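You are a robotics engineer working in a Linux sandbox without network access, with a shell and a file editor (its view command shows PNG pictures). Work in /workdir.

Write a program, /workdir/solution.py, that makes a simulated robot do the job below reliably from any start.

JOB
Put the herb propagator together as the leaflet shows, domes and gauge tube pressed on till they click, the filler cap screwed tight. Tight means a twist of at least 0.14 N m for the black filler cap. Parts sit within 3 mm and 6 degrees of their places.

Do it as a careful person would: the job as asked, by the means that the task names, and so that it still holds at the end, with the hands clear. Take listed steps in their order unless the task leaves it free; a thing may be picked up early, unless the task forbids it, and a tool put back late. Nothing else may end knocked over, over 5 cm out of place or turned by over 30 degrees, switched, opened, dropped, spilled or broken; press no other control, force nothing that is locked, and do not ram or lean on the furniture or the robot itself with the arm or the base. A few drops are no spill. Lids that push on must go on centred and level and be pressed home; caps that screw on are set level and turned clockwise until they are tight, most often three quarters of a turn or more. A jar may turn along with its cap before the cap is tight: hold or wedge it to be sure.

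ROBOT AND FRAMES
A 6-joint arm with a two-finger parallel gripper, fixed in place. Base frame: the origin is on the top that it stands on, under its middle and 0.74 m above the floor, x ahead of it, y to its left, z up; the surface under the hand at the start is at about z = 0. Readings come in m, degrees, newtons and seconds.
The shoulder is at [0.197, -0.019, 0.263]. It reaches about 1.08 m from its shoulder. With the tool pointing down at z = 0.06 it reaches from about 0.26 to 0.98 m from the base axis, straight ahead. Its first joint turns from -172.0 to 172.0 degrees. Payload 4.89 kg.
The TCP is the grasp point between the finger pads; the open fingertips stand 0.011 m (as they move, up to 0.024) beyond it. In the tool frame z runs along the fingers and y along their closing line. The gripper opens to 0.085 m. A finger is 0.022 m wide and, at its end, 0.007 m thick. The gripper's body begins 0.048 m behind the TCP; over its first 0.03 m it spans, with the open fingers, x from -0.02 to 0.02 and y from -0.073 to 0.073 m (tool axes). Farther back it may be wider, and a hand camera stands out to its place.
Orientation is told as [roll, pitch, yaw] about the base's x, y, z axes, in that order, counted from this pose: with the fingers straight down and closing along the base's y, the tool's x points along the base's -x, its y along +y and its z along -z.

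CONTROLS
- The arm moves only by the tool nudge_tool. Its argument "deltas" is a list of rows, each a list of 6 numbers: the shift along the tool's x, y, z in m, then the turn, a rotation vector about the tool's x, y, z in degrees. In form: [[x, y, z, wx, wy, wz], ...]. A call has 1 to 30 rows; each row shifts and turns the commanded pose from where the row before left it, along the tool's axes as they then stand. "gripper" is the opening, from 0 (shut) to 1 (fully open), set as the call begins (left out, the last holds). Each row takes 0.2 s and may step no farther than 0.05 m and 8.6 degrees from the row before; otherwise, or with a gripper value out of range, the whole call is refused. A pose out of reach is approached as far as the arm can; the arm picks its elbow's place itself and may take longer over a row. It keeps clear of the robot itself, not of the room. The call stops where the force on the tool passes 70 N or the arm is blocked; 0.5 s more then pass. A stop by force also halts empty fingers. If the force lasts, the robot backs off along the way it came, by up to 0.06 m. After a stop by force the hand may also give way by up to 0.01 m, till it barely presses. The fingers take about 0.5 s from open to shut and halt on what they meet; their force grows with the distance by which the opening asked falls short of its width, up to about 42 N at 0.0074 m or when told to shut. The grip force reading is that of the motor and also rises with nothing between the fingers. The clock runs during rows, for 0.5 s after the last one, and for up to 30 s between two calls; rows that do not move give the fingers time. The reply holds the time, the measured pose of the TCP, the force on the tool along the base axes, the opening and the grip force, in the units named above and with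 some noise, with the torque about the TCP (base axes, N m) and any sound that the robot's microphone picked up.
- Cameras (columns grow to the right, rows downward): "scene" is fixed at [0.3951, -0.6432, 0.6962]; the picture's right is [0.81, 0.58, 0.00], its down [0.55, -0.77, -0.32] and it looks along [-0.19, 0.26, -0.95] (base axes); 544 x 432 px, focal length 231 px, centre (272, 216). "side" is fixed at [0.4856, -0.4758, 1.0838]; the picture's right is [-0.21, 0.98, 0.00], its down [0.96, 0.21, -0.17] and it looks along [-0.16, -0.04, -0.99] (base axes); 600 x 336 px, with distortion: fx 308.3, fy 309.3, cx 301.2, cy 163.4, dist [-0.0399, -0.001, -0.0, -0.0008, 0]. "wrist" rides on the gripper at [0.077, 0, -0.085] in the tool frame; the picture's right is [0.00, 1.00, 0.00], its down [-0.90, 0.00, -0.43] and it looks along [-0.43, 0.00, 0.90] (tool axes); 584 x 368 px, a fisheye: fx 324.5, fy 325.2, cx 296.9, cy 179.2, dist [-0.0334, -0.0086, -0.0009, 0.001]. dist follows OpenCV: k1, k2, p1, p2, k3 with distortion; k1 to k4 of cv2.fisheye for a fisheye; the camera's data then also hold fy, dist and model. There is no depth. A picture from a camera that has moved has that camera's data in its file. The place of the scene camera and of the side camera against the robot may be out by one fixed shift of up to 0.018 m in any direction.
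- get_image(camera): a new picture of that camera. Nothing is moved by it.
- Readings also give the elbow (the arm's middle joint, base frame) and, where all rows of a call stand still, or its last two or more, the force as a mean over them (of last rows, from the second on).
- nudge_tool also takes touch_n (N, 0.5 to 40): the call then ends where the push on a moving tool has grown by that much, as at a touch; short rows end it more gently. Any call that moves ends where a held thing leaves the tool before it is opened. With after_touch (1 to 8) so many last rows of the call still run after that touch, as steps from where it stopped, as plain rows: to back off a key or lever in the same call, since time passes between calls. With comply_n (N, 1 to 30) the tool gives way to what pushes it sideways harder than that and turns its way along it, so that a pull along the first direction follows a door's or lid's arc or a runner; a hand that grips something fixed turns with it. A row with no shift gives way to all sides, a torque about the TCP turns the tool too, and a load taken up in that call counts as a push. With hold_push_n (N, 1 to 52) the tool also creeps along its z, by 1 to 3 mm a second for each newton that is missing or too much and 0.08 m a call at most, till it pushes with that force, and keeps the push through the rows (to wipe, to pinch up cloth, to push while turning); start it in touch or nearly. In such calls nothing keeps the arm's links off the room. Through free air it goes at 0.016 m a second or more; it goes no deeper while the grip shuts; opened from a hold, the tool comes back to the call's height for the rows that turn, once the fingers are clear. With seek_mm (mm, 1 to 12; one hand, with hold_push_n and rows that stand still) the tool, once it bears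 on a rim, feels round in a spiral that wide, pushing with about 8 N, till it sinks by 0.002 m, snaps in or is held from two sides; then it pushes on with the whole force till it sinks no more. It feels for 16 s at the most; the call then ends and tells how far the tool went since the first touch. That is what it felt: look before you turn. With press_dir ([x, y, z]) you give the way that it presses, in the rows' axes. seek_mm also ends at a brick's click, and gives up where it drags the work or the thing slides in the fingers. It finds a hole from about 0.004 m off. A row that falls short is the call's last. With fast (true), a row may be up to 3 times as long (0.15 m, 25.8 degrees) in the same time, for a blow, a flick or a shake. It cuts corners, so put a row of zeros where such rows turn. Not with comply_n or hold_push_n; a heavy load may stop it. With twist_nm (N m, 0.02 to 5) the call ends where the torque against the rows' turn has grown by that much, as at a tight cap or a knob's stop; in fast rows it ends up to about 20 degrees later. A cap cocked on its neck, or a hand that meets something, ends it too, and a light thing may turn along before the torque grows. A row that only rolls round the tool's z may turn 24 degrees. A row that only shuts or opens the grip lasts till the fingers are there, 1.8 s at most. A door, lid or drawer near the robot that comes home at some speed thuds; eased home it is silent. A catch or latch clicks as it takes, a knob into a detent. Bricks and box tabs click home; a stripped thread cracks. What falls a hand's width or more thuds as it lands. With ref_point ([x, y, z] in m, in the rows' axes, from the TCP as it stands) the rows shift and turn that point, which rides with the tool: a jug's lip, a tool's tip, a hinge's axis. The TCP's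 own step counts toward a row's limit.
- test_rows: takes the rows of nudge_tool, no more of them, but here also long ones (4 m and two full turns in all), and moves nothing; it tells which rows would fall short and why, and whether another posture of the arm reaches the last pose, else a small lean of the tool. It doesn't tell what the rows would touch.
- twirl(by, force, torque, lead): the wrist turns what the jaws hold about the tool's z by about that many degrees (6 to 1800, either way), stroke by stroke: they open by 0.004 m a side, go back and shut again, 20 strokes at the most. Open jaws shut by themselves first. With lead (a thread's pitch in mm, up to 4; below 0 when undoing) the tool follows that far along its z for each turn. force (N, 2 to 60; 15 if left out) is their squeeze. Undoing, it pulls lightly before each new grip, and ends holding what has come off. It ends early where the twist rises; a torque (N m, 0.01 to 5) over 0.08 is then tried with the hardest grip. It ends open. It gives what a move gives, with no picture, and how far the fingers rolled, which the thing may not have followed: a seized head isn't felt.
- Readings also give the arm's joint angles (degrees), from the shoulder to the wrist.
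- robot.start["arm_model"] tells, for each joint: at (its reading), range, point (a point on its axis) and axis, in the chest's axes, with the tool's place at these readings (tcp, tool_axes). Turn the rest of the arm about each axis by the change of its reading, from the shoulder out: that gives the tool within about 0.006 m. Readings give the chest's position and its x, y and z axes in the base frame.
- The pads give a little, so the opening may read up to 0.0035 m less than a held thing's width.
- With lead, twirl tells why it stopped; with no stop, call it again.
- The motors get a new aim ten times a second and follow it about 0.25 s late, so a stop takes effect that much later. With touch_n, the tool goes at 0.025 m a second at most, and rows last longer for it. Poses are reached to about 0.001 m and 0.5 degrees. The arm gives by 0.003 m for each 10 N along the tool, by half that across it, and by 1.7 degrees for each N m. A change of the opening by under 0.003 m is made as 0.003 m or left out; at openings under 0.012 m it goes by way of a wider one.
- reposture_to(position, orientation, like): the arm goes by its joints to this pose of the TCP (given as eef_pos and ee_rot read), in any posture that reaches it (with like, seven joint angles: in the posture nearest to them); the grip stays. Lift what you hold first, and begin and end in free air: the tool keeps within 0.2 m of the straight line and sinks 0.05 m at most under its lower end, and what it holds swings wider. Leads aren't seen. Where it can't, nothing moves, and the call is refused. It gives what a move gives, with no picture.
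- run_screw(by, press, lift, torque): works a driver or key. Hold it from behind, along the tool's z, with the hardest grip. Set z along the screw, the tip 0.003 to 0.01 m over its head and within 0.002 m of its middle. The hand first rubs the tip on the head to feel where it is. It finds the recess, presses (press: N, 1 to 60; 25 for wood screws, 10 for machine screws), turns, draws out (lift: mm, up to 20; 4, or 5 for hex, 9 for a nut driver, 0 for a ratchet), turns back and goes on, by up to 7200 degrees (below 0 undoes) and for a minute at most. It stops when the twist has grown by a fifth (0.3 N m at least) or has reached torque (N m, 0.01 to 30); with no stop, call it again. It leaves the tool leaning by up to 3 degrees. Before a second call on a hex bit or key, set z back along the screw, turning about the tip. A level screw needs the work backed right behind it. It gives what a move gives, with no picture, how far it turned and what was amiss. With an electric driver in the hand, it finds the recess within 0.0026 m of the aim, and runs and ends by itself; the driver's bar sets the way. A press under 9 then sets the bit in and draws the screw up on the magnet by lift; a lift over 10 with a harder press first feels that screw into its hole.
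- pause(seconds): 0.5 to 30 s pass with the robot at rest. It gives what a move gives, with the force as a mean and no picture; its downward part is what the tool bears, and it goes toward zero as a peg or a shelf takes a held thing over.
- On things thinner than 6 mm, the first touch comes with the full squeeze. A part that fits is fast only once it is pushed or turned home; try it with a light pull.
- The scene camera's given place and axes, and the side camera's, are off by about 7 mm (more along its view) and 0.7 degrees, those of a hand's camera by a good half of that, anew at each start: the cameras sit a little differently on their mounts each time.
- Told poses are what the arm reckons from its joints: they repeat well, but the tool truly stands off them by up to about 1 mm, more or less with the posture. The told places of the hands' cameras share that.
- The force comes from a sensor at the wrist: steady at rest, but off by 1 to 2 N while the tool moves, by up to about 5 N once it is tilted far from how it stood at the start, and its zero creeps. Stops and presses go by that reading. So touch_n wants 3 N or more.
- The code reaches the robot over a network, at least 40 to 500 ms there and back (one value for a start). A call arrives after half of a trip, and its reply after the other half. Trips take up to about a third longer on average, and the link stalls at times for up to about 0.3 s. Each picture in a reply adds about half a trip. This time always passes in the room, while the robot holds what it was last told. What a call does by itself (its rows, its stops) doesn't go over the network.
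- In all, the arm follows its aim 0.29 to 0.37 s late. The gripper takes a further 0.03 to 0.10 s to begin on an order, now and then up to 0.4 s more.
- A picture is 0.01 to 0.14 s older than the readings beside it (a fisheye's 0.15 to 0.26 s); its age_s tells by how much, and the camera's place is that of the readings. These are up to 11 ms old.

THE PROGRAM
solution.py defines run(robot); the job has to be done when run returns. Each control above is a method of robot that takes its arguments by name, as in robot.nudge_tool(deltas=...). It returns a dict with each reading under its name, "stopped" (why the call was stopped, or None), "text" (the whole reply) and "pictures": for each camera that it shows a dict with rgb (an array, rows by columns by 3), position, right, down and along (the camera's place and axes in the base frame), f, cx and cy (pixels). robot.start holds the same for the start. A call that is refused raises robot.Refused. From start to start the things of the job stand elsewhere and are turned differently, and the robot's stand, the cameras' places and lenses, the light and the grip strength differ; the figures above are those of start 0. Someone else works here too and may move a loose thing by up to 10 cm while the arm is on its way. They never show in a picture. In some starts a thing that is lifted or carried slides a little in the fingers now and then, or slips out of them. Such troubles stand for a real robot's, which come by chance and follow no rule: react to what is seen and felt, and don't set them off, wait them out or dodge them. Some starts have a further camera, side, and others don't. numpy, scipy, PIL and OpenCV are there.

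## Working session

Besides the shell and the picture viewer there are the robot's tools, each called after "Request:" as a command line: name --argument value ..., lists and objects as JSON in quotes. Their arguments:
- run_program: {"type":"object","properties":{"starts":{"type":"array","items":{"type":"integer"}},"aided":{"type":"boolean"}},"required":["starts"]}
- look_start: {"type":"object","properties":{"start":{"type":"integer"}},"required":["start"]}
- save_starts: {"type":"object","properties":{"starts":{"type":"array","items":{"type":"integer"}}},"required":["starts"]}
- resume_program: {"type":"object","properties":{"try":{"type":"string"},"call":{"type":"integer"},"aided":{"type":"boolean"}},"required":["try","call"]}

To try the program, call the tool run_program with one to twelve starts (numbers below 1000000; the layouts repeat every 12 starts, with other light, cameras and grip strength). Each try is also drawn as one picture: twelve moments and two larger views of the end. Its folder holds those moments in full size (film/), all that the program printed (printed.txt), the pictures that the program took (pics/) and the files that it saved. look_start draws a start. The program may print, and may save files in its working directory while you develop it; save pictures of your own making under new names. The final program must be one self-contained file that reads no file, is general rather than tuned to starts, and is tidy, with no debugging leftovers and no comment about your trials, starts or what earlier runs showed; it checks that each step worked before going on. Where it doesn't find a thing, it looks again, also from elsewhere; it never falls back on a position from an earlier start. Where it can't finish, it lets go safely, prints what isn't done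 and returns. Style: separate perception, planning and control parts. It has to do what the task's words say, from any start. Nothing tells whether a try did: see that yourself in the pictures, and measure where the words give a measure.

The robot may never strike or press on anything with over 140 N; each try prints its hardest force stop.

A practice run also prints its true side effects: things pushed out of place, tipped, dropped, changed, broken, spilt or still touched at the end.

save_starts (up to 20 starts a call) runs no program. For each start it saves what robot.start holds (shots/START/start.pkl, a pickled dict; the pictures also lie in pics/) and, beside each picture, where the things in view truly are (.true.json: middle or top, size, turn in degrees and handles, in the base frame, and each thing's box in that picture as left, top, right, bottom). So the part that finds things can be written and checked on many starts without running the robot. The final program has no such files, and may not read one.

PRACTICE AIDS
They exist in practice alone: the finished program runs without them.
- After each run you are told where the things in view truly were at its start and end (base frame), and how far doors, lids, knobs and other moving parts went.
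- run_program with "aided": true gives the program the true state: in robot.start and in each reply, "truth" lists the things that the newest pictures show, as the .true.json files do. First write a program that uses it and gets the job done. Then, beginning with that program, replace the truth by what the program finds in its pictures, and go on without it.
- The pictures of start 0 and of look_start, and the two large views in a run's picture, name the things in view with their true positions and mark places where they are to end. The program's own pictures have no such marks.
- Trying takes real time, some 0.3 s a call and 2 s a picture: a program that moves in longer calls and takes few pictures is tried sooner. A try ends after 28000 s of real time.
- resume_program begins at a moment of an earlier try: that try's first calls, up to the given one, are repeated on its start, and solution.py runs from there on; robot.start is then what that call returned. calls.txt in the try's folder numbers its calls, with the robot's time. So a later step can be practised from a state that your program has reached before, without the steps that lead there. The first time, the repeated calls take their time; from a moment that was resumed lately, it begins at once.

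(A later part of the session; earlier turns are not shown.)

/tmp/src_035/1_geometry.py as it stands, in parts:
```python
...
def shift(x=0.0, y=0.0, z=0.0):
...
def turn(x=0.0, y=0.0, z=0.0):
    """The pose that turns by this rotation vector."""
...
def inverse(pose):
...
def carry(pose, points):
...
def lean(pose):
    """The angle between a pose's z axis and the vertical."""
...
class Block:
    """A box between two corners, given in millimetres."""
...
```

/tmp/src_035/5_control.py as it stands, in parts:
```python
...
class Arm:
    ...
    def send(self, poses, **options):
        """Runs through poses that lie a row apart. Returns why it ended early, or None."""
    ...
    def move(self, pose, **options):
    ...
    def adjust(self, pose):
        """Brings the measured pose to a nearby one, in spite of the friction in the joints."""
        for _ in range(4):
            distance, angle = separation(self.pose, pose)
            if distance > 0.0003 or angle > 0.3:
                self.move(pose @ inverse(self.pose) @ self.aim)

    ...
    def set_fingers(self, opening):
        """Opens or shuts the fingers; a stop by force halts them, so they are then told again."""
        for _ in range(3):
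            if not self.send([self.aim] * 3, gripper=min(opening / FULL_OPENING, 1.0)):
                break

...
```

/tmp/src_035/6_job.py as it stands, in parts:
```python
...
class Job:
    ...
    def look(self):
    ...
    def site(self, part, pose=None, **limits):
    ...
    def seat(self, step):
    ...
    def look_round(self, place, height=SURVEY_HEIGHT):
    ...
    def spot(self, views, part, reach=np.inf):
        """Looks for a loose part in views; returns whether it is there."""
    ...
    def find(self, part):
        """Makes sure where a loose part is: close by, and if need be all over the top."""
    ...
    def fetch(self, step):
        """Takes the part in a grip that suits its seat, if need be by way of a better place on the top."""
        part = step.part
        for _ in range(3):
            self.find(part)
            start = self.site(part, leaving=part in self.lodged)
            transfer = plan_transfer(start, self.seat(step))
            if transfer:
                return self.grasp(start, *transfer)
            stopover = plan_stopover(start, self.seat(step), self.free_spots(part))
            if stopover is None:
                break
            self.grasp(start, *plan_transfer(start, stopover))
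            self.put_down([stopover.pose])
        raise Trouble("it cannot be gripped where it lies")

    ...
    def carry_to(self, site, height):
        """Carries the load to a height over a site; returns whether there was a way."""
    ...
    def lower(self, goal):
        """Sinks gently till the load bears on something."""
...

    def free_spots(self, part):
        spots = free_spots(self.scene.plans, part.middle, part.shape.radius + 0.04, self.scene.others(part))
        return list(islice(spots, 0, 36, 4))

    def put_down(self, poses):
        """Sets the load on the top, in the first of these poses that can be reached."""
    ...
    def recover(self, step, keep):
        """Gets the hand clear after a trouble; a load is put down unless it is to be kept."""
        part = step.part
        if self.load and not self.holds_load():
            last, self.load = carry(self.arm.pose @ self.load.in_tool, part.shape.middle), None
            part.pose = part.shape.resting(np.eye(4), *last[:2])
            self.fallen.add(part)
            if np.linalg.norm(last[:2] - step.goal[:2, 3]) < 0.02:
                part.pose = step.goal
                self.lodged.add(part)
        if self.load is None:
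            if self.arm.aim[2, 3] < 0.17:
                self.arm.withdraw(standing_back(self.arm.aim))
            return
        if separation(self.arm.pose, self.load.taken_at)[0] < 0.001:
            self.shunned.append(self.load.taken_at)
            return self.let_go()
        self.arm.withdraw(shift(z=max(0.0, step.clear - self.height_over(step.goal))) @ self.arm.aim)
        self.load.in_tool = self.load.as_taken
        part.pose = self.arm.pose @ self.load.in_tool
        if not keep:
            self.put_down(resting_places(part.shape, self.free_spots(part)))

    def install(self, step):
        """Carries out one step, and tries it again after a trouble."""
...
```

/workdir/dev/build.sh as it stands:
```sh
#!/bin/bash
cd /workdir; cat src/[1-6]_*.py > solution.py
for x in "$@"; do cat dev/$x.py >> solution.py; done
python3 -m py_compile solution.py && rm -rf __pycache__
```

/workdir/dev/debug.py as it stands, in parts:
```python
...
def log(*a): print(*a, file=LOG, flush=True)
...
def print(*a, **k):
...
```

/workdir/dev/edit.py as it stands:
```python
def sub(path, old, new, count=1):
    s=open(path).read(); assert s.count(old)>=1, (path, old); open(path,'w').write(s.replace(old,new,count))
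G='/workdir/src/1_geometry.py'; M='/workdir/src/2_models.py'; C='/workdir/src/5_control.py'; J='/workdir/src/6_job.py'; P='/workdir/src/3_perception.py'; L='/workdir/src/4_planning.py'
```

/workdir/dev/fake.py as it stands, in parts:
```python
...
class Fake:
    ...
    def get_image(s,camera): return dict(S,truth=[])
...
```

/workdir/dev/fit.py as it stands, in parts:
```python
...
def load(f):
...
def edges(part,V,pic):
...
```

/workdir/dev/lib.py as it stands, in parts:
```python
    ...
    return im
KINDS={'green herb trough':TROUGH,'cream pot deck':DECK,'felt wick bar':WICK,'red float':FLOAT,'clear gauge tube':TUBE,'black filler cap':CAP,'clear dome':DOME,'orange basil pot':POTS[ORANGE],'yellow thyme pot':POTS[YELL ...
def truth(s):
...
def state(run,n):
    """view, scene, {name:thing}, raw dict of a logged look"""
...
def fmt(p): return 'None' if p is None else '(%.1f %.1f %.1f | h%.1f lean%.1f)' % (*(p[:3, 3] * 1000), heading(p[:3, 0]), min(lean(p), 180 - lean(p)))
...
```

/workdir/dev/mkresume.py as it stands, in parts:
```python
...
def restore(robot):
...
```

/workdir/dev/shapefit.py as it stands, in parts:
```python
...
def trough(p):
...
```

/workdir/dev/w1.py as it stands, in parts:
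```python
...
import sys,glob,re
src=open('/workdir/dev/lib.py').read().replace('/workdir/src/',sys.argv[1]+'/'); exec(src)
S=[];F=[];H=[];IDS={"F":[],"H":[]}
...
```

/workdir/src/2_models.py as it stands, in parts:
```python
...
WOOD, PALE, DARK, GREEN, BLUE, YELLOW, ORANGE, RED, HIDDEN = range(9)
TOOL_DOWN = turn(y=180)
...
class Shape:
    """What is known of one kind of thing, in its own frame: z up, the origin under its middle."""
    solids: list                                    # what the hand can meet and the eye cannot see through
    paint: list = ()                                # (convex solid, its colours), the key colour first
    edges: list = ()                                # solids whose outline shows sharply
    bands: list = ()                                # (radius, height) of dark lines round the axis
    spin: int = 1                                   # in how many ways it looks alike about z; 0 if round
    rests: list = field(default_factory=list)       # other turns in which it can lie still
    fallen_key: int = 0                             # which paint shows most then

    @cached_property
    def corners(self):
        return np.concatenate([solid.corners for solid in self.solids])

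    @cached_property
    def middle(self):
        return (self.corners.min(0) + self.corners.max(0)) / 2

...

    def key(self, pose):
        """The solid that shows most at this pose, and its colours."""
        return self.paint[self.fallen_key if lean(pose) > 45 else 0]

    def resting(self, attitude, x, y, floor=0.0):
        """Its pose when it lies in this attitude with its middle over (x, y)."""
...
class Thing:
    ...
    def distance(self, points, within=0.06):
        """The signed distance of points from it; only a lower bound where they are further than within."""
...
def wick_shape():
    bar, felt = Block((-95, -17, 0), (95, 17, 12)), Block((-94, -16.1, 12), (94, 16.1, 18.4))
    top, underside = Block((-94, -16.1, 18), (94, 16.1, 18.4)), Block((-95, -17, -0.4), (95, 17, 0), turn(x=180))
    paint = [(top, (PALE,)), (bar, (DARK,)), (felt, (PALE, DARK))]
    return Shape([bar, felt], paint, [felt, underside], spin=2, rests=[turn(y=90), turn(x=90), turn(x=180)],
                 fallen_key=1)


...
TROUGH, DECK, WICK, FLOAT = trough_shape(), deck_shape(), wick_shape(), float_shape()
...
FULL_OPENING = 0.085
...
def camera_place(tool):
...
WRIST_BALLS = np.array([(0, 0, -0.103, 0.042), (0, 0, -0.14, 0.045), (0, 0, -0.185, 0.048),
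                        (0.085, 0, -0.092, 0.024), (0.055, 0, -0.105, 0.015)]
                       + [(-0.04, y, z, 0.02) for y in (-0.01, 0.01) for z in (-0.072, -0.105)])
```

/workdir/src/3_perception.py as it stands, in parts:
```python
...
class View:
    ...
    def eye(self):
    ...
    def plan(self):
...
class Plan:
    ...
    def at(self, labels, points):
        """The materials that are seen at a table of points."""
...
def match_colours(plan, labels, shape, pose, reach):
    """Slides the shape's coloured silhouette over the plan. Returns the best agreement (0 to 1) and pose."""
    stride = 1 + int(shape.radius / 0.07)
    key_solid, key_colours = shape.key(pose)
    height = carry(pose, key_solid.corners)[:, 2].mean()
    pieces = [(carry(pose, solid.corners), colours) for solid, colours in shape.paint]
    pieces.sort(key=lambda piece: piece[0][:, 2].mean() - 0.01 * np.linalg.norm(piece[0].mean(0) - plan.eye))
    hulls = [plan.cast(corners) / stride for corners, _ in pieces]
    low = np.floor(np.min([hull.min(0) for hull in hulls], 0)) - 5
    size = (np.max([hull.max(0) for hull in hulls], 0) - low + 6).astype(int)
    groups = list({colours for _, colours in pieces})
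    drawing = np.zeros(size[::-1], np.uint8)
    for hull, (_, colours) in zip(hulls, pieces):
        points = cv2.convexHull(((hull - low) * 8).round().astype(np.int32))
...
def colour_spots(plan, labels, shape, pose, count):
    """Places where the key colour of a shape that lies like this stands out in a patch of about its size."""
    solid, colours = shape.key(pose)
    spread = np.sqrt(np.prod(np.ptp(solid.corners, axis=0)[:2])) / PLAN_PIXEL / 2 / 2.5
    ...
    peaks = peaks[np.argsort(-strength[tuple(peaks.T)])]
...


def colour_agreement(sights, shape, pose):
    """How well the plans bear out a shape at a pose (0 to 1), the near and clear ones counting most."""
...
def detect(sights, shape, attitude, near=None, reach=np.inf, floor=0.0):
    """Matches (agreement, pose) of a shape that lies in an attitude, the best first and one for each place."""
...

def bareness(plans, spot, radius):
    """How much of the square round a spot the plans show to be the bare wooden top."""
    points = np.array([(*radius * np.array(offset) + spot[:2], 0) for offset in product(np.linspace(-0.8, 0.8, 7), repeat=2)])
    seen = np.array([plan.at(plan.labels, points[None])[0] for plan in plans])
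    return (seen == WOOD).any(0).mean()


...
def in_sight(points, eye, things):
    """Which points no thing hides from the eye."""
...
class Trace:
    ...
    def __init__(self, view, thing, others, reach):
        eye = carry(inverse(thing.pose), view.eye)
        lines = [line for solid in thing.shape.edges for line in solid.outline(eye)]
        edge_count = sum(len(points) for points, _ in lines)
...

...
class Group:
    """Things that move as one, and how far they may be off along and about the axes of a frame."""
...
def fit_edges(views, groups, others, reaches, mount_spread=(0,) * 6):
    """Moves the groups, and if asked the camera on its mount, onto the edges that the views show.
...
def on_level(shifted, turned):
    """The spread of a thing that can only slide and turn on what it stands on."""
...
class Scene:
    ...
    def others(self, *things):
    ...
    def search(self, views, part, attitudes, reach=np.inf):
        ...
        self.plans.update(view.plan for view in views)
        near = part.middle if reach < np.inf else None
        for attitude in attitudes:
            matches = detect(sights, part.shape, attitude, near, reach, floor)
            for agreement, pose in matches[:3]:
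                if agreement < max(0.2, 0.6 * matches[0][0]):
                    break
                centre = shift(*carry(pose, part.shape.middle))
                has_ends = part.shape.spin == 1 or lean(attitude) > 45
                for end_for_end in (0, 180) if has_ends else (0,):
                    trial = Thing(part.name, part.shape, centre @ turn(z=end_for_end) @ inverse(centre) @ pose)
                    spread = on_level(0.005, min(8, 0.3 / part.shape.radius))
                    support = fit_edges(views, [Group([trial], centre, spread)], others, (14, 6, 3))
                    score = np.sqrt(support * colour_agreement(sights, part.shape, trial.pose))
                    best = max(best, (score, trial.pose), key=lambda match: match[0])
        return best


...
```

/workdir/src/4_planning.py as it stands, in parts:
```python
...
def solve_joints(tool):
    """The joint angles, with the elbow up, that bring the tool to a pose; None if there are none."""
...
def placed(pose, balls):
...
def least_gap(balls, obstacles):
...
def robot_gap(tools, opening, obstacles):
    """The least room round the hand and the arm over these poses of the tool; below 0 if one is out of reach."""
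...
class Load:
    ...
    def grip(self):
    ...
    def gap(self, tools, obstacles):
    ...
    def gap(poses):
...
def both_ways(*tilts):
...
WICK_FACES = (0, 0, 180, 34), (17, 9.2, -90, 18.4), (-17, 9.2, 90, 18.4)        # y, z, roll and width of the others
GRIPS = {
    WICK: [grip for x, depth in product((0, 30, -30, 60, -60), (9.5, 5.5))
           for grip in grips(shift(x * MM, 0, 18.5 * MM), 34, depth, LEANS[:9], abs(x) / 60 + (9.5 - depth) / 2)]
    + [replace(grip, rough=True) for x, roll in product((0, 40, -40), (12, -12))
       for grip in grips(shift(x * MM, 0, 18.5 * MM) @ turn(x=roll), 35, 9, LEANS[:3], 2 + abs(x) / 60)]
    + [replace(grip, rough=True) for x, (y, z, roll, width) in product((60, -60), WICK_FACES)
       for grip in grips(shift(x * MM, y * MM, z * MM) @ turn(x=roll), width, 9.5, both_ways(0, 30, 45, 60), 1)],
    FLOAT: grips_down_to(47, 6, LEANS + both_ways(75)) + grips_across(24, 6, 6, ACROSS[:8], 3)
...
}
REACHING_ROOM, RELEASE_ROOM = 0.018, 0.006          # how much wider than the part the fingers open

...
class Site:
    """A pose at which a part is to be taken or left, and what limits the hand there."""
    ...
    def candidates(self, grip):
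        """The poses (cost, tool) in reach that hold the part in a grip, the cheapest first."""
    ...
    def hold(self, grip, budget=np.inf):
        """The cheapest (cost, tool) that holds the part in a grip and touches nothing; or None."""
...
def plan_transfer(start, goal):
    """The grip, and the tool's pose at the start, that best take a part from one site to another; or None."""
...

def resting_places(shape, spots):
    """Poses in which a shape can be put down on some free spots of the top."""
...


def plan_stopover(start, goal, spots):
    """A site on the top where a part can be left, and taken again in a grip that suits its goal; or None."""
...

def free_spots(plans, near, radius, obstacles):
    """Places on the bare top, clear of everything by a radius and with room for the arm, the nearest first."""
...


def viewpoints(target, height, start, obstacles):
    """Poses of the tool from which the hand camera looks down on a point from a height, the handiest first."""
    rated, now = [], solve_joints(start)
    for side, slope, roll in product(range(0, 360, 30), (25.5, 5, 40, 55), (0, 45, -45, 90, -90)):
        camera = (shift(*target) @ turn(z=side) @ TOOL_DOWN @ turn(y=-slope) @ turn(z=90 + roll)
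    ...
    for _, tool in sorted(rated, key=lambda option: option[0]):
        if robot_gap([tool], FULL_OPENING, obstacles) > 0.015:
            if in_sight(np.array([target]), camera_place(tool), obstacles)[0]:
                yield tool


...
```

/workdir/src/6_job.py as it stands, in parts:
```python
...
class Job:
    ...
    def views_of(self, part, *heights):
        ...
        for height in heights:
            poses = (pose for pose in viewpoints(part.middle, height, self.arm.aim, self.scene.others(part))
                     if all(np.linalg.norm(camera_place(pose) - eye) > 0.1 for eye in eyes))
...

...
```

View /workdir/dev/a.png

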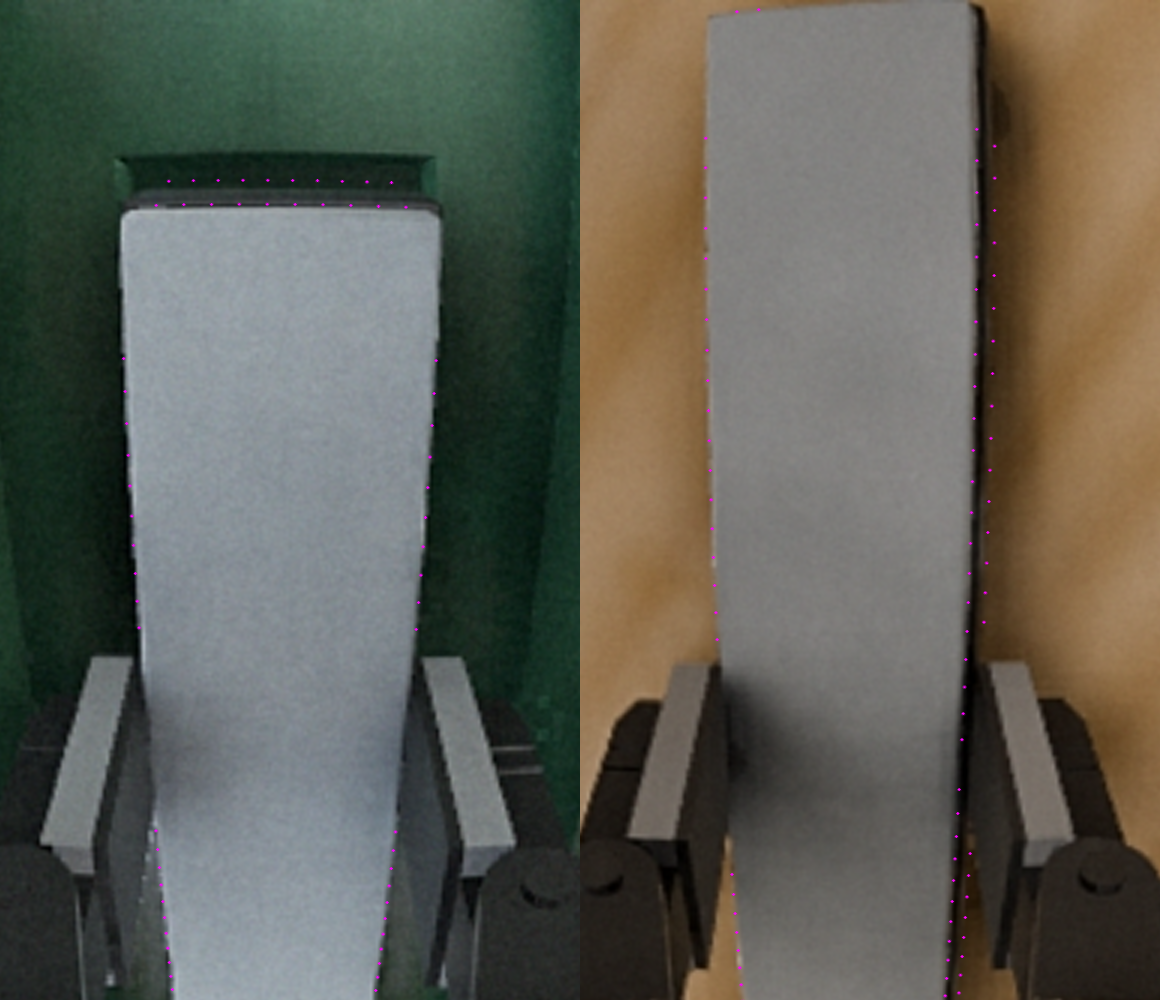

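```bash
cd /workdir && python3 - <<'E'
exec(open('/workdir/dev/lib.py').read())
S=[state('035_start81',n) for n in (13,14,15,16)]; V=[s[0] for s in S]; sc=S[0][1]
U=[state(*x) for x in (('030_start57',14),('030_start55',12),('035_start79',12),('035_start76',15),('035_start81',9),('030_start55',9))]
felt=WICK.edges[0]
for hx,hy in ((95,17),(94,16),(93.5,15.5),(93,15),(92.5,14.5),(92,14),(91,13.5)):
    under=Block((-hx,-hy,-.4),(hx,hy,0),turn(x=180)); sh=replace(WICK,edges=[felt,under])
    w=Thing('w',sh,shift(.1622,-.7717,.0184)@turn(z=-1)@turn(x=180)); s=fit_edges(V,[Group([w],shift(*w.middle),on_level(.002,1))],sc.others(S[0][2]['wick bar']),(6,3,3)); out=[s]
    for v,s2,T,d in U:
        w=Thing('w',sh,T['wick bar'].pose); out.append(fit_edges([v],[Group([w],shift(*w.middle),on_level(.002,1))],s2.others(T['wick bar']),(8,3,3)))
    print(hx,hy,np.round(out,2))
E
```

```text
95 17 [0.97 0.77 0.7  0.76 0.79 0.76 0.9 ]
94 16 [0.83 0.95 0.95 0.95 0.92 0.83 0.94]
93.5 15.5 [0.69 0.95 0.95 0.95 0.92 0.83 0.94]
93 15 [0.66 0.95 0.95 0.95 0.92 0.83 0.94]
92.5 14.5 [0.6  0.95 0.95 0.95 0.92 0.83 0.94]
92 14 [0.5  0.95 0.95 0.95 0.92 0.83 0.94]
91 13.5 [0.4  0.95 0.95 0.95 0.92 0.83 0.94]
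```

```bash
cd /workdir && cat > /tmp/e3.py <<'E'
from edit import *
sub(M,'''    fallen_key: int = 0                             # which paint shows most then
''','''    fallen: "Shape" = None                          # its paint and edges then, if others show
''')
sub(M,'''    def key(self, pose):
        """The solid that shows most at this pose, and its colours."""
        return self.paint[self.fallen_key if lean(pose) > 45 else 0]
''','''    def seen_at(self, pose):
        return self.fallen if self.fallen and lean(pose) > 45 else self
''')
sub(M,'''    paint = [(top, (PALE,)), (bar, (DARK,)), (felt, (PALE, DARK))]
    return Shape([bar, felt], paint, [felt, underside], spin=2, rests=[turn(y=90), turn(x=90), turn(x=180)],
                 fallen_key=1)
''','''    paint = [(top, (PALE,)), (felt, (PALE, DARK)), (bar, (DARK,))]
    return Shape([bar, felt], paint, [felt], spin=2, rests=[turn(y=90), turn(x=90), turn(x=180)],
                 fallen=Shape([bar, felt], paint[::-1], [felt, underside]))
''')
sub(P,'''    key_solid, key_colours = shape.key(pose)
    height = carry(pose, key_solid.corners)[:, 2].mean()
    pieces = [(carry(pose, solid.corners), colours) for solid, colours in shape.paint]
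''','''    pieces = [(carry(pose, solid.corners), colours) for solid, colours in shape.seen_at(pose).paint]
    height, key_colours = pieces[0][0][:, 2].mean(), pieces[0][1]
''')
sub(P,'solid, colours = shape.key(pose)','solid, colours = shape.seen_at(pose).paint[0]')
sub(P,'for solid in thing.shape.edges for line','for solid in thing.shape.seen_at(thing.pose).edges for line')
# the pose at which the part was last seen is tried too
sub(P,'''        near = part.middle if reach < np.inf else None
        for attitude in attitudes:
            matches = detect(sights, part.shape, attitude, near, reach, floor)
            for agreement, pose in matches[:3]:
                if agreement < max(0.2, 0.6 * matches[0][0]):
                    break
                centre = shift(*carry(pose, part.shape.middle))
                has_ends = part.shape.spin == 1 or lean(attitude) > 45
                for end_for_end in (0, 180) if has_ends else (0,):
                    trial = Thing(part.name, part.shape, centre @ turn(z=end_for_end) @ inverse(centre) @ pose)
                    spread = on_level(0.005, min(8, 0.3 / part.shape.radius))
                    support = fit_edges(views, [Group([trial], centre, spread)], others, (14, 6, 3))
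                    score = np.sqrt(support * colour_agreement(sights, part.shape, trial.pose))
                    best = max(best, (score, trial.pose), key=lambda match: match[0])
        return best
''','''        near, poses = (part.middle, [part.pose]) if reach < np.inf else (None, [])
        for attitude in attitudes:
            matches = detect(sights, part.shape, attitude, near, reach, floor)
            poses += [pose for agreement, pose in matches[:3] if agreement > max(0.2, 0.6 * matches[0][0])]
        for pose in poses:
            centre = shift(*carry(pose, part.shape.middle))
            for end_for_end in (0, 180) if part.shape.spin == 1 or lean(pose) > 45 else (0,):
                trial = Thing(part.name, part.shape, centre @ turn(z=end_for_end) @ inverse(centre) @ pose)
                spread = on_level(0.005, min(8, 0.3 / part.shape.radius))
                support = fit_edges(views, [Group([trial], centre, spread)], others, (14, 6, 3))
                score = np.sqrt(support * colour_agreement(sights, part.shape, trial.pose))
                best = max(best, (score, trial.pose), key=lambda match: match[0])
        return best
''')
sub(L,'''def viewpoints(target, height, start, obstacles):
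    """Poses of the tool from which the hand camera looks down on a point from a height, the handiest first."""
    rated, now = [], solve_joints(start)
''','''def viewpoints(part, height, start, others):
    """Poses of the tool from which the hand camera looks down on a part from a height, the handiest first."""
    target, rated, now = part.middle, [], solve_joints(start)
''')
sub(L,'''        if robot_gap([tool], FULL_OPENING, obstacles) > 0.015:
            if in_sight(np.array([target]), camera_place(tool), obstacles)[0]:
''','''        if robot_gap([tool], FULL_OPENING, [part, *others]) > 0.015:
            if in_sight(np.array([target]), camera_place(tool), others)[0]:
''')
sub(J,'viewpoints(part.middle, height','viewpoints(part, height')
sub(L,'''REACHING_ROOM, RELEASE_ROOM''','''GRIPS = {shape: [grip for grip in options if least_gap(placed(grip.pose, WRIST_BALLS), [Thing("", shape, np.eye(4))]) > 0]
         for shape, options in GRIPS.items()}       # the wrist and its camera keep clear of a long part
REACHING_ROOM, RELEASE_ROOM''')
E
PYTHONPATH=dev python3 /tmp/e3.py && python3 dev/w1.py /workdir/src /tmp/b.pkl; cat dev/mkresume.py dev/state.py | cut -c1-200 | head -40; cat dev/exp.py | head -30; sed -n 36,44p runs/035_start81/calls.txt | cut -c1-120
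```

```text
search 36 med [0.76 0.47 0.94 0.2 ] min s 0.71 p10 0.73 p90 [1.15 2.05 0.2 ] max [1.5 2.8 0.2]
stand 113 med [0.95 0.54 0.52 0.2 ] min s 0.04 p10 0.91 p90 [1.07 1.16 0.35] max [3.1 3.5 1.2]
held 91 med [0.94 0.57 0.38 0.2 ] min s 0.23 p10 0.79 p90 [1.26 1.12 0.65] max [100.8   4.8   1.1]
# mkresume.py run look  -> dev/state.py : embeds the logged state; defines restore(robot)->Job
import sys,pickle,base64,zlib
d=pickle.load(open(f'/workdir/runs/{sys.argv[1]}/v{int(sys.argv[2]):03d}.pkl','rb')); d={k:d[k] for k in('things','mount','load','width')}
open('/workdir/dev/state.py','w').write(f'''
import base64
STATE=pickle.loads(base64.b64decode({base64.b64encode(pickle.dumps(d))!r}))
def restore(robot):
    job=Job(robot); job.scene.mount=STATE['mount']; T={{t.name:t for t in job.scene.things}}
    for n,s,p,a in STATE['things']:
        if n not in T: T[n]=Thing(n,SHAPES[s]); job.scene.things.append(T[n])
        T[n].pose=p
        if a: job.scene.assembly[T[n]]={{s.part.name:s.base for s in job.steps}}.get(n)
    if STATE['load']: job.load=Load(T[STATE['load'][0]],STATE['load'][1],STATE['width']); DBG['grasped']=job.load.in_tool
    job.T=T; job.S={{s.part.name:s for s in job.steps}}
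    return job
''')

import base64
STATE=pickle.loads(base64.b64decode(b'gASV+QsAAAAAAAB9lCiMBnRoaW5nc5RdlCgojAVzdGFuZJRoA4wWbnVtcHkuX2NvcmUubXVsdGlhcnJheZSMDF9yZWNvbnN0cnVjdJSTlIwFbnVtcHmUjAduZGFycmF5lJOUSwCFlEMBYpSHlFKUKEsBSwRLBIaUaA
def restore(robot):
    job=Job(robot); job.scene.mount=STATE['mount']; T={t.name:t for t in job.scene.things}
    for n,s,p,a in STATE['things']:
        if n not in T: T[n]=Thing(n,SHAPES[s]); job.scene.things.append(T[n])
        T[n].pose=p
        if a: job.scene.assembly[T[n]]={s.part.name:s.base for s in job.steps}.get(n)
    if STATE['load']: job.load=Load(T[STATE['load'][0]],STATE['load'][1],STATE['width']); DBG['grasped']=job.load.in_tool
    job.T=T; job.S={s.part.name:s for s in job.steps}
    return job
def run(robot):
    job=restore(robot); arm=job.arm
    def own(tool):
        upper,fore,wrist=(placed(f,b) for f,b in zip(link_frames(solve_joints(tool)),LINK_BALLS)); body=placed(tool,WRIST_BALLS)
        return min(gap_between(body,upper),gap_between(body[3:],fore))
    for k,(pitch,roll) in enumerate(((92,-20),(120,-35),(150,-55),(120,140))):
        j=np.array([-50,5,100,pitch,120,roll],float)
        if not job.travel(link_frames(j)[-1],0.03): log('no way'); continue
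        for sway in range(122,164,2):
            j[4]=sway; tool=link_frames(j)[-1]
            if not arm.allows([tool]): log('refused',sway); break
            hit=arm.feel(tool,0.004,3)
            log(pitch,roll,sway,'own%.0f'%(1e3*own(tool)),arm.reply['contact_force'],arm.reply['ft_torque'],'err%.1f'%(1e3*separation(arm.pose,tool)[0]),hit)
            if hit: break
        if k==0: robot.get_image(camera='scene')
        j[4]=120; arm.follow([joint_line(arm.aim,link_frames(j)[-1])])
36 81.8 s nudge_tool
37 82.3 s get_image
38 82.9 s test_rows
39 85.8 s nudge_tool
40 90.4 s nudge_tool
41 90.8 s test_rows
42 92.6 s nudge_tool
43 93.0 s get_image
44 93.7 s test_rows
```

```bash
cd /workdir && python3 - <<'E'
exec(open('/workdir/dev/lib.py').read())
v,sc,T,d=state('035_start81',16); w=T['wick bar']; sc.plans={state('035_start81',n)[0].plan for n in (1,2,3,4)}
for att in WICK.rests[1:]:
    w.pose=WICK.resting(att,.162,-.772); goal=T['trough'].pose@shift(z=.0058)
    start=Site(w,w.pose,sc.others(w)); seat=Site(w,goal,sc.others(w),True,True)
    t=time.time(); print(plan_transfer(start,seat),time.time()-t)
    spots=list(islice(free_spots(sc.plans,w.middle,WICK.radius+.04,sc.others(w)),0,36,4)); print(np.round(spots,2).tolist(),time.time()-t)
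    so=plan_stopover(start,seat,spots); print(so and fmt(so.pose),time.time()-t)
    if so:
        g,tool=plan_transfer(start,so); print(fmt(tool),fmt(so.hold(g)[1]),time.time()-t)
        g,tool=plan_transfer(replace(start,pose=so.pose),seat); print(fmt(tool),fmt(seat.hold(g)[1]),time.time()-t)
E
```

```text
None 0.019732236862182617
[[0.5, -0.12]] 0.15335798263549805
None 1.0316753387451172
None 0.018349647521972656
[[0.5, -0.12]] 0.1572895050048828
None 1.0440952777862549
```

```bash
cd /workdir && cat > /tmp/t1.py <<'E'
exec(open('/workdir/dev/lib.py').read())
v,sc,T,d=state('035_start81',16); w=T['wick bar']
w.pose=WICK.resting(turn(x=180),.162,-.772); goal=T['trough'].pose@shift(z=.0058)
start=Site(w,w.pose,sc.others(w)); seat=Site(w,goal,sc.others(w),True,True)
up=replace(start,pose=WICK.resting(turn(z=0)@turn(y=90),.5,-.12))
for i,g in enumerate(GRIPS[WICK]):
    s=lean(g.pose@TOOL_DOWN)
    if 40<s<140:
        print(i,fmt(g.pose),'%.0f'%s,*[[round(1000*x.gap(t,g.width)) for c,t in x.candidates(g)] for x in (start,seat,up)])
E
python3 /tmp/t1.py | grep -v "\[\] \[\] \[" | head -50
```

```text
7 (9.8 0.0 28.3 | h180.0 lean45.0) 45 [] [-10, -10] [41]
8 (-9.8 0.0 28.3 | h180.0 lean45.0) 45 [] [-10] [41]
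16 (12.6 0.0 31.1 | h180.0 lean45.0) 45 [] [-9, -9] [41]
17 (-12.6 0.0 31.1 | h180.0 lean45.0) 45 [] [-9] [41]
25 (39.8 0.0 28.3 | h180.0 lean45.0) 45 [] [-20, -10] [41]
33 (42.6 0.0 31.1 | h180.0 lean45.0) 45 [] [-17, -9] [41]
41 (-20.2 0.0 28.3 | h180.0 lean45.0) 45 [] [-10, -10] [40]
42 (-39.8 0.0 28.3 | h180.0 lean45.0) 45 [] [-30] [41]
50 (-17.4 0.0 31.1 | h180.0 lean45.0) 45 [] [-9, -9] [40]
51 (-42.6 0.0 31.1 | h180.0 lean45.0) 45 [] [-28] [41]
59 (69.8 0.0 28.3 | h180.0 lean45.0) 45 [] [-20, -19] [40]
67 (72.6 0.0 31.1 | h180.0 lean45.0) 45 [] [-19, -18] [40]
75 (-50.2 0.0 28.3 | h180.0 lean45.0) 45 [] [-10] [21]
76 (-69.8 0.0 28.3 | h180.0 lean45.0) 45 [] [-19] [40]
84 (-47.4 0.0 31.1 | h180.0 lean45.0) 45 [] [-9] [24]
85 (-72.6 0.0 31.1 | h180.0 lean45.0) 45 [] [-18] [40]
107 (69.8 -0.0 -9.8 | h-180.0 lean45.0) 135 [-62, -20] [] [-1000]
108 (72.0 -0.0 -6.9 | h-180.0 lean60.0) 120 [-85, -15] [] [37]
122 (-50.2 -0.0 -9.8 | h-180.0 lean45.0) 135 [-38, 4] [] [0]
123 (-69.8 -0.0 -9.8 | h180.0 lean45.0) 135 [-8, -62] [] [-1000]
124 (-72.0 -0.0 -6.9 | h180.0 lean60.0) 120 [-26, -85] [] [37]
```

```bash
cd /workdir && cat > /tmp/e4.py <<'E'
from edit import *
sub(P,'''def bareness(plans, spot, radius):
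    """How much of the square round a spot the plans show to be the bare wooden top."""
    points = np.array([(*radius * np.array(offset) + spot[:2], 0) for offset in product(np.linspace(-0.8, 0.8, 7), repeat=2)])
    seen = np.array([plan.at(plan.labels, points[None])[0] for plan in plans])
    return (seen == WOOD).any(0).mean()
''','''def bareness_under(plans, points):
    """Under what share of the points the plans show the bare wooden top."""
    seen = np.array([plan.at(plan.labels, points[None] * (1, 1, 0))[0] for plan in plans])
    return (seen == WOOD).any(0).mean()


def bareness(plans, spot, radius):
    """How much of the square round a spot is bare."""
    ticks = np.linspace(-0.8, 0.8, 7) * radius
    return bareness_under(plans, np.array(list(product(spot[0] + ticks, spot[1] + ticks, [0]))))
''')
sub(L,'''product((60, -60), WICK_FACES)''','''product((0, 50, -50), WICK_FACES)''')
sub(L,'''width, 9.5, both_ways(0, 30, 45, 60), 1)],''','''width, 9.5, both_ways(0, 15, 30, 45), 1)],''')
s=open(L).read(); a=s.index('def resting_places'); b=s.index('def free_spots'); c=s.index('def viewpoints')
free=s[b:c]
s=s[:a]+free+'''def resting_places(part, plans, obstacles):
    """The poses in which a part can be put down clear of everything: a list for each attitude, upright first."""
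    def is_free(pose):
        points = carry(pose, shape.surface)
        return min(thing.distance(points).min() for thing in obstacles) > 0.025 and bareness_under(plans, points) > 0.95

    shape = part.shape
    spots = list(islice(free_spots(plans, part.middle, min(shape.radius, 0.05) + 0.04, obstacles), 0, 36, 4))
    for attitude in [np.eye(4)] + shape.rests:
        angles = (0,) if shape.spin == 0 and lean(attitude) < 1 else range(0, 360, 45)
        poses = (shape.resting(turn(z=angle) @ attitude, *spot) for spot, angle in product(spots, angles))
        yield list(filter(is_free, poses))


def plan_stopover(start, seat, places):
    """A site on the top where a part can be left, to be taken in a grip that suits its seat; or None.

    If there is none, it is the site from which the part can be brought into the most upright attitude.
    """
    def grips_at(site):
        return [grip for grip in GRIPS[start.part.shape] if site.hold(grip)]

    places, firsts = list(places), grips_at(start)
    for goal in [seat] + [replace(start, pose=poses[0], leaving=True) for poses in places if poses] if firsts else ():
        lasts = grips_at(goal)
        for budget, pose in product((6, 12), chain(*places)):
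            stopover = replace(start, pose=pose, leaving=True)
            if any(replace(start, pose=pose).hold(grip, budget) for grip in lasts) and any(map(stopover.hold, firsts)):
                return stopover
    return None


'''+s[c:]
open(L,'w').write(s)
sub(J,'''        for _ in range(3):
            self.find(part)''','''        for _ in range(4):
            self.find(part)''')
sub(J,'self.seat(step), self.free_spots(part))','self.seat(step), self.resting_places(part))')
sub(J,'''    def free_spots(self, part):
        spots = free_spots(self.scene.plans, part.middle, part.shape.radius + 0.04, self.scene.others(part))
        return list(islice(spots, 0, 36, 4))
''','''    def resting_places(self, part):
        return resting_places(part, self.scene.plans, self.scene.others(part))
''')
sub(J,'self.put_down(resting_places(part.shape, self.free_spots(part)))','self.put_down(chain.from_iterable(self.resting_places(part)))')
E
PYTHONPATH=dev python3 /tmp/e4.py && cat > /tmp/t1.py <<'E'
exec(open('/workdir/dev/lib.py').read())
v,sc,T,d=state('035_start81',16); w=T['wick bar']; sc.plans={state('035_start81',n)[0].plan for n in (1,2,3,4)}
for att in WICK.rests[1:]:
    w.pose=WICK.resting(att,.162,-.772); goal=T['trough'].pose@shift(z=.0058)
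    for hop in range(4):
        start=Site(w,w.pose,sc.others(w)); seat=Site(w,goal,sc.others(w),True,True)
        t=time.time(); tr=plan_transfer(start,seat)
        if tr: print('seat',fmt(tr[1])); break
        places=list(resting_places(w,sc.plans,sc.others(w))); print([len(p) for p in places],'%.1f'%(time.time()-t))
        so=plan_stopover(start,seat,places); print(so and (fmt(so.pose),lean(so.pose)),'%.1f'%(time.time()-t))
        g,tool=plan_transfer(start,so); print('  ',fmt(tool),fmt(so.hold(g)[1]),'%.1f'%(time.time()-t)); w.pose=so.pose
E
python3 /tmp/t1.py
```

```text
[26, 40, 26, 26] 0.2
('(530.8 -360.0 95.0 | h0.0 lean90.0)', np.float64(90.0)) 2.5
   (122.5 -772.0 44.5 | h-180.0 lean45.0) (540.0 -387.5 55.5 | h-90.0 lean45.0) 2.5
[32, 40, 34, 32] 0.4
('(540.0 -360.0 0.0 | h45.0 lean0.0)', np.float64(0.0)) 1.4
   (559.1 -360.0 104.8 | h180.0 lean45.0) (546.9 -353.1 28.3 | h45.0 lean45.0) 1.5
seat (540.0 -360.0 32.4 | h45.0 lean0.0)
[26, 40, 26, 26] 0.2
('(530.8 -360.0 95.0 | h0.0 lean90.0)', np.float64(90.0)) 2.5
   (218.9 -772.0 30.4 | h0.0 lean30.0) (518.8 -360.0 151.9 | h0.0 lean60.0) 2.6
[32, 40, 34, 32] 0.4
('(540.0 -360.0 0.0 | h45.0 lean0.0)', np.float64(0.0)) 1.5
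   (559.1 -360.0 104.8 | h180.0 lean45.0) (546.9 -353.1 28.3 | h45.0 lean45.0) 1.5
seat (540.0 -360.0 32.4 | h45.0 lean0.0)
```

```bash
cd /workdir && python3 dev/mkresume.py 035_start81 13 && cat > dev/exp.py <<'E'
def run(robot):
    job=restore(robot); step=job.steps[0]; here=job.arm.aim
    job.scene.plans.update(v.plan for v in job.look_round(job.trough.middle))
    job.fallen.add(step.part)
    job.install(step)
E
dev/build.sh debug state exp
```

```text
(no output)
```

Request:
resume_program --try "035_start81" --call 42 --aided true

```text
start 81: the program crashed; ended at 1554 s after 752 calls; force stops 0; side effects: gr wick on the floor; picture: runs/036_start81/film.png
truly, at the start (base frame, m): green herb trough middle [0.285, -0.52, 0.035], turned 90.0 degrees; felt wick bar middle [0.048, -0.813, 0.009], turned -167.0 degrees; red float middle [0.173, -0.3, 0.034], turned -130.0 degrees; cream pot deck middle [0.163, -0.594, 0.01], turned 91.0 degrees; orange basil pot middle [0.425, -0.513, 0.033], turned 91.0 degrees; yellow thyme pot middle [0.44, -0.632, 0.033], turned -140.0 degrees; blue mint pot middle [0.288, -0.762, 0.033], turned -110.0 degrees; clear dome middle [0.424, -0.278, 0.031], turned 111.0 degrees; clear dome middle [0.143, -0.386, 0.031], turned -14.0 degrees; clear dome middle [0.403, -0.382, 0.031], turned -104.0 degrees; clear gauge tube middle [0.257, -0.06, 0.013], turned 94.0 degrees; black filler cap middle [0.303, -0.227, 0.008], turned 175.0 degrees; herb propagator leaflet middle [-0.064, -0.52, 0.133], turned 90.0 degrees
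truly, at the end (base frame, m): green herb trough middle [0.285, -0.52, 0.035], turned 90.0 degrees; felt wick bar middle [0.556, -0.278, -0.731], turned 156.0 degrees; red float middle [0.173, -0.3, 0.034], turned -130.0 degrees; cream pot deck middle [0.163, -0.592, 0.01], turned 91.0 degrees; orange basil pot middle [0.425, -0.513, 0.033], turned 91.0 degrees; yellow thyme pot middle [0.44, -0.632, 0.033], turned -140.0 degrees; blue mint pot middle [0.288, -0.762, 0.033], turned -110.0 degrees; clear dome middle [0.424, -0.278, 0.031], turned 111.0 degrees; clear dome middle [0.143, -0.386, 0.031], turned -14.0 degrees; clear dome middle [0.403, -0.382, 0.031], turned -104.0 degrees; clear gauge tube middle [0.257, -0.06, 0.013], turned 94.0 degrees; black filler cap middle [0.303, -0.227, 0.008], turned 175.0 degrees
wick bar: it is no longer where it was
wick bar: it is not to be seen
wick bar: it is not to be seen
wick bar: it is not to be seen
wick bar: it is not to be seen
wick bar: it is not to be seen
wick bar: it is not to be seen
wick bar: it is not to be seen
wick bar: it is not to be seen
wick bar: it is not to be seen
Traceback (most recent call last):
  File "solution.py", line 1996, in run
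    job.install(step)
    ~~~~~~~~~~~^^^^^^
  File "solution.py", line 1917, in <lambda>
    old = getattr(owner, name); setattr(owner, name, lambda *a, **k: f(old, *a, **k))
                                                                     ~^^^^^^^^^^^^^^
  File "solution.py", line 1974, in _
    log('==', step.part.name, 'call', DBG['calls']); old(self, step)
                                                     ~~~^^^^^^^^^^^^
  File "solution.py", line 1875, in install
    raise Trouble(f"the {step.part.name} could not be fitted")
<run_path>.Trouble: the wick bar could not be fitted
```

```bash
cd /workdir && head -50 runs/036_start81/log.txt | cut -c1-190; n=$(grep -B3 "no longer" runs/036_start81/log.txt | grep -o "look [0-9]*" | tail -1 | cut -d' ' -f2); python3 dev/ov.py 036_start81 $((n-3)):wick $((n-2)):wick $((n-1)):wick $n:wick
```

```text
  look 1 (282.5 -521.1 371.3 | h-35.3 lean0.4) call 2 t97 real21
  look 2 (282.7 -521.2 371.0 | h54.6 lean0.3) call 5 t102 real23
  look 3 (282.8 -521.1 371.1 | h144.8 lean0.3) call 8 t106 real25
  look 4 (282.9 -521.2 371.0 | h-125.2 lean0.2) call 11 t111 real26
== wick bar call 12
  look 5 (176.2 -680.6 124.4 | h150.1 lean0.4) call 14 t116 real28
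    search wick bar 0.90 (162.2 -771.9 18.4 | h-0.9 lean0.0) err[-1.8 -0.9 0.2] tilt180 1.1s
  look 6 (153.1 -756.4 123.3 | h120.4 lean0.5) call 17 t120 real31
    search wick bar 0.89 (162.6 -771.7 18.4 | h179.1 lean0.0) err[-1.4 -0.7 0.2] tilt180 0.6s
  grasp wick bar 146 (219.5 -772.6 30.4 | h-0.9 lean30.0) gap3.6
  look 7 (237.3 -772.4 60.5 | h-0.4 lean29.7) call 21 t132 real37
    fit wick bar 1 0.80/0.74 >0.80 -0.1 0.6 0.1 err[-1.6 -0.1 0.2] tilt180
  look 8 (220.3 -771.9 30.3 | h-0.4 lean29.7) call 23 t135 real38
    fit wick bar 1 0.00/0.00 >0.00 0.0 0.0 -0.0 err[-1.6 -0.1 0.2] tilt180
!!! wick bar: it is no longer where it was
  look 9 (178.9 -762.5 123.7 | h30.0 lean0.2) call 27 t143 real41
    search wick bar 0.69 (162.2 -771.1 18.4 | h179.1 lean0.0) err[-1.8 -0.1 0.2] tilt180 0.6s
    fit pot deck 1 0.97 >0.97 0.6 1.4 0.1 err[-0.4 -1.0 -0.5] tilt0
  grasp wick bar 108 (169.1 -771.2 30.4 | h179.1 lean30.0) gap5.0
  look 10 (187.0 -771.3 59.9 | h179.4 lean29.7) call 31 t156 real48
    fit wick bar 1 0.95 >0.95 0.4 -0.7 -0.1 err[-1.4 -0.8 0.2] tilt180
  look 11 (170.5 -772.0 29.8 | h179.4 lean29.7) call 33 t160 real49
    fit wick bar 1 0.95 >0.95 0.1 -0.2 -0.0 err[-1.3 -1.0 0.2] tilt180
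  look 12 (170.6 -772.0 30.0 | h179.4 lean29.7) call 36 t164 real50
    fit wick bar 1 0.93 >0.93 -0.5 -0.8 -0.1 err[-0.7 -0.6 0.2] tilt180
    width 34.0
    stop: row 3: touch by as much as was asked; the com | heard None (518.5 -479.1 103.9 | h180.0 lean60.2) [-0.2, -0.8, 2.6] w34.0
    bears at 0.5
    stop: None | heard thud (449.8 -478.9 143.7 | h180.0 lean60.2) [-0.9, -1.4, 1.6] w40.9
  look 13 (523.1 -471.0 210.0 | h150.1 lean0.6) call 45 t189 real59
    search wick bar 0.00 None  0.4s
  look 14 (511.2 -431.8 290.7 | h120.2 lean0.1) call 48 t192 real61
    search wick bar 0.00 None  0.2s
  look 15 (465.3 -438.0 350.6 | h150.0 lean0.4) call 51 t196 real62
    search wick bar 0.05 (742.9 -767.7 95.0 | h-66.2 lean90.0) err[190.7 -498.2 826.0] tilt0 0.5s
  look 16 (548.5 -463.9 210.8 | h60.1 lean0.1) call 54 t201 real65
    search wick bar 0.10 (706.3 -680.0 95.0 | h109.1 lean90.0) err[147.3 -393.3 826.0] tilt0 0.9s
  look 17 (283.6 -521.8 368.7 | h-35.5 lean0.6) call 57 t206 real68
  look 18 (283.7 -521.7 368.4 | h54.4 lean0.3) call 60 t211 real69
  look 19 (283.9 -521.6 368.9 | h144.9 lean0.2) call 63 t216 real71
  look 20 (284.0 -521.7 368.5 | h-125.5 lean0.4) call 66 t220 real73
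    search wick bar 0.38 (511.1 211.8 17.0 | h67.7 lean90.0) err[-36.3 486.3 748.0] tilt0 5.8s
  look 21 (569.4 -479.3 370.2 | h-99.1 lean0.4) call 69 t230 real81
  look 22 (569.5 -479.4 370.0 | h170.8 lean0.4) call 72 t234 real83
  look 23 (569.5 -479.5 369.9 | h80.8 lean0.1) call 75 t239 real85
  look 24 (569.6 -479.6 369.7 | h-9.0 lean0.1) call 78 t244 real86
    search wick bar 0.45 (235.8 127.9 17.0 | h179.4 lean90.0) err[-320.0 415.1 748.0] tilt0 7.3s
  look 25 (448.1 -235.5 370.4 | h-3.5 lean0.3) call 81 t255 real96
  look 26 (448.3 -235.4 370.7 | h86.7 lean0.3) call 84 t260 real98
  look 27 (448.3 -235.2 370.3 | h176.7 lean0.2) call 87 t264 real100
```

View /workdir/dev/a.png

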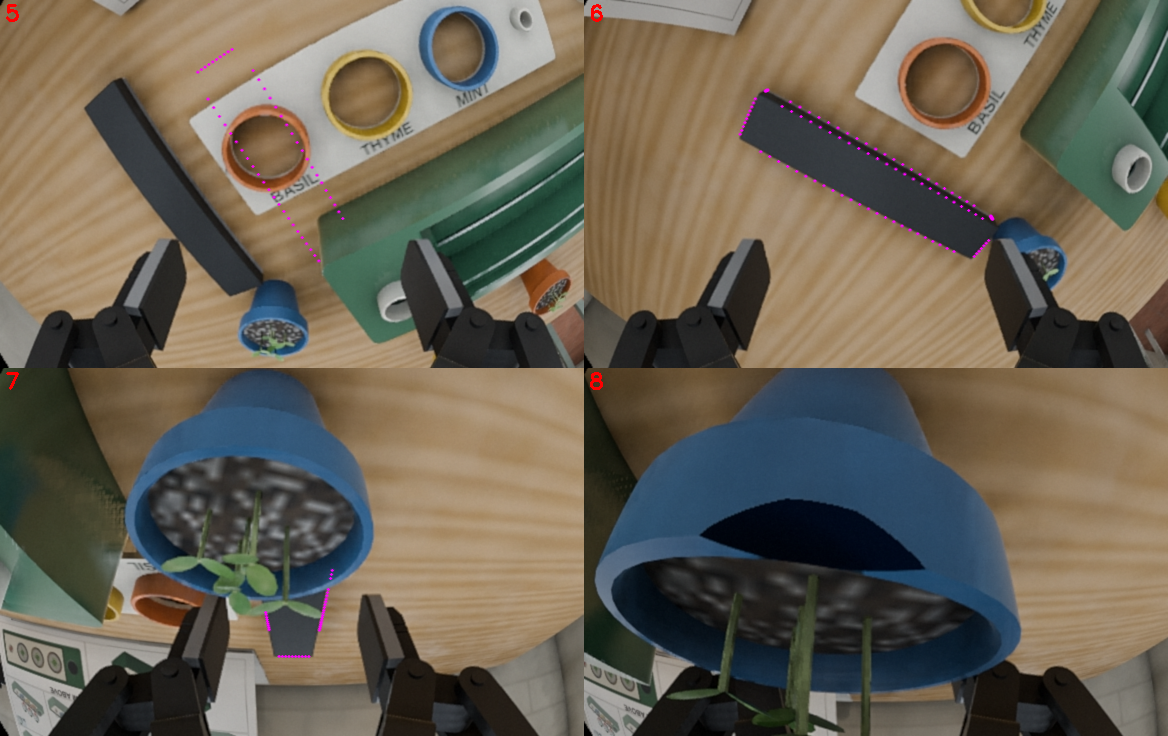

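```bash
cd /workdir && sed -n 78,92p runs/036_start81/calls.txt | cut -c1-100; python3 dev/mkresume.py 036_start81 12 && cat > dev/exp.py <<'E'
def tell(job,tag):
    job.look(); r=job.arm.robot.get_image(camera='scene')
    log(tag,[ (t['centre'],t['tilt'],t['yaw'],t['size']) for t in DBG['truth']+r.get('truth',[]) if 'wick' in t['name']][:1], job.arm.reply.get('heard'), job.load and (job.load.thing.middle*1000))
def run(robot):
    job=restore(robot); arm=job.arm; w=job.T['wick bar']; job.load.taken_at=arm.pose
    pose=WICK.resting(turn(y=90),.46,-.16)
    for a in range(0,360,45):
        pose=WICK.resting(turn(z=a)@turn(y=90),.42,-.14)
        if job.carry_to(job.site(w,pose,leaving=True),.03): break
    tell(job,'above'); job.lower(pose); tell(job,'down')
    arm.set_fingers(.037); tell(job,'37'); arm.set_fingers(.041); tell(job,'41'); arm.send([arm.aim]*8); tell(job,'wait')
    for k in range(4):
        arm.move(arm.aim@shift(z=-.02)); tell(job,'back')
E
dev/build.sh debug state exp; grep -n "look 12" runs/036_start81/log.txt
```

```text
78 163.9 s nudge_tool
79 164.2 s get_image
80 165.1 s test_rows
81 172.1 s nudge_tool
82 179.1 s nudge_tool
83 180.6 s nudge_tool
84 182.4 s nudge_tool
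85 184.2 s nudge_tool
86 184.5 s test_rows
87 188.7 s nudge_tool
88 189.1 s get_image
89 190.0 s test_rows
90 192.2 s nudge_tool
91 192.6 s get_image
92 193.3 s test_rows
24:  look 12 (170.6 -772.0 30.0 | h179.4 lean29.7) call 36 t164 real50
170:  look 120 (570.1 -479.1 369.7 | h-9.2 lean0.4) call 374 t841 real438
172:  look 121 (448.4 -235.1 370.1 | h-3.4 lean0.4) call 377 t854 real450
173:  look 122 (448.3 -234.9 370.4 | h86.9 lean0.3) call 380 t859 real452
174:  look 123 (448.4 -234.7 370.6 | h176.8 lean0.3) call 383 t864 real453
175:  look 124 (448.5 -234.6 370.3 | h-93.3 lean0.3) call 386 t868 real455
177:  look 125 (110.9 -697.9 369.6 | h-141.6 lean0.2) call 390 t884 real467
178:  look 126 (111.0 -697.8 369.7 | h128.4 lean0.1) call 393 t888 real469
179:  look 127 (111.2 -697.8 369.7 | h38.2 lean0.3) call 396 t893 real471
180:  look 128 (111.4 -697.6 369.8 | h-51.7 lean0.2) call 399 t898 real472
182:  look 129 (162.1 -407.1 371.5 | h-49.2 lean0.4) call 402 t908 real481
```

Request:
resume_program --try "036_start81" --call 78 --aided true

```text
start 81: the program ran to its end; ended at 203 s after 30 calls; force stops 0; side effects: none; picture: runs/037_start81/film.png
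truly, at the start (base frame, m): green herb trough middle [0.285, -0.52, 0.035], turned 90.0 degrees; felt wick bar middle [0.048, -0.813, 0.009], turned -167.0 degrees; red float middle [0.173, -0.3, 0.034], turned -130.0 degrees; cream pot deck middle [0.163, -0.594, 0.01], turned 91.0 degrees; orange basil pot middle [0.425, -0.513, 0.033], turned 91.0 degrees; yellow thyme pot middle [0.44, -0.632, 0.033], turned -140.0 degrees; blue mint pot middle [0.288, -0.762, 0.033], turned -110.0 degrees; clear dome middle [0.424, -0.278, 0.031], turned 111.0 degrees; clear dome middle [0.143, -0.386, 0.031], turned -14.0 degrees; clear dome middle [0.403, -0.382, 0.031], turned -104.0 degrees; clear gauge tube middle [0.257, -0.06, 0.013], turned 94.0 degrees; black filler cap middle [0.303, -0.227, 0.008], turned 175.0 degrees; herb propagator leaflet middle [-0.064, -0.52, 0.133], turned 90.0 degrees
truly, at the end (base frame, m): green herb trough middle [0.285, -0.52, 0.035], turned 90.0 degrees; felt wick bar middle [0.503, -0.058, 0.009], turned -135.0 degrees; red float middle [0.173, -0.3, 0.034], turned -130.0 degrees; cream pot deck middle [0.163, -0.592, 0.01], turned 91.0 degrees; orange basil pot middle [0.425, -0.513, 0.033], turned 91.0 degrees; yellow thyme pot middle [0.44, -0.632, 0.033], turned -140.0 degrees; blue mint pot middle [0.288, -0.762, 0.033], turned -110.0 degrees; clear dome middle [0.424, -0.278, 0.031], turned 111.0 degrees; clear dome middle [0.143, -0.386, 0.031], turned -14.0 degrees; clear dome middle [0.403, -0.382, 0.031], turned -104.0 degrees; clear gauge tube middle [0.257, -0.06, 0.013], turned 94.0 degrees; black filler cap middle [0.303, -0.227, 0.008], turned 175.0 degrees
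```

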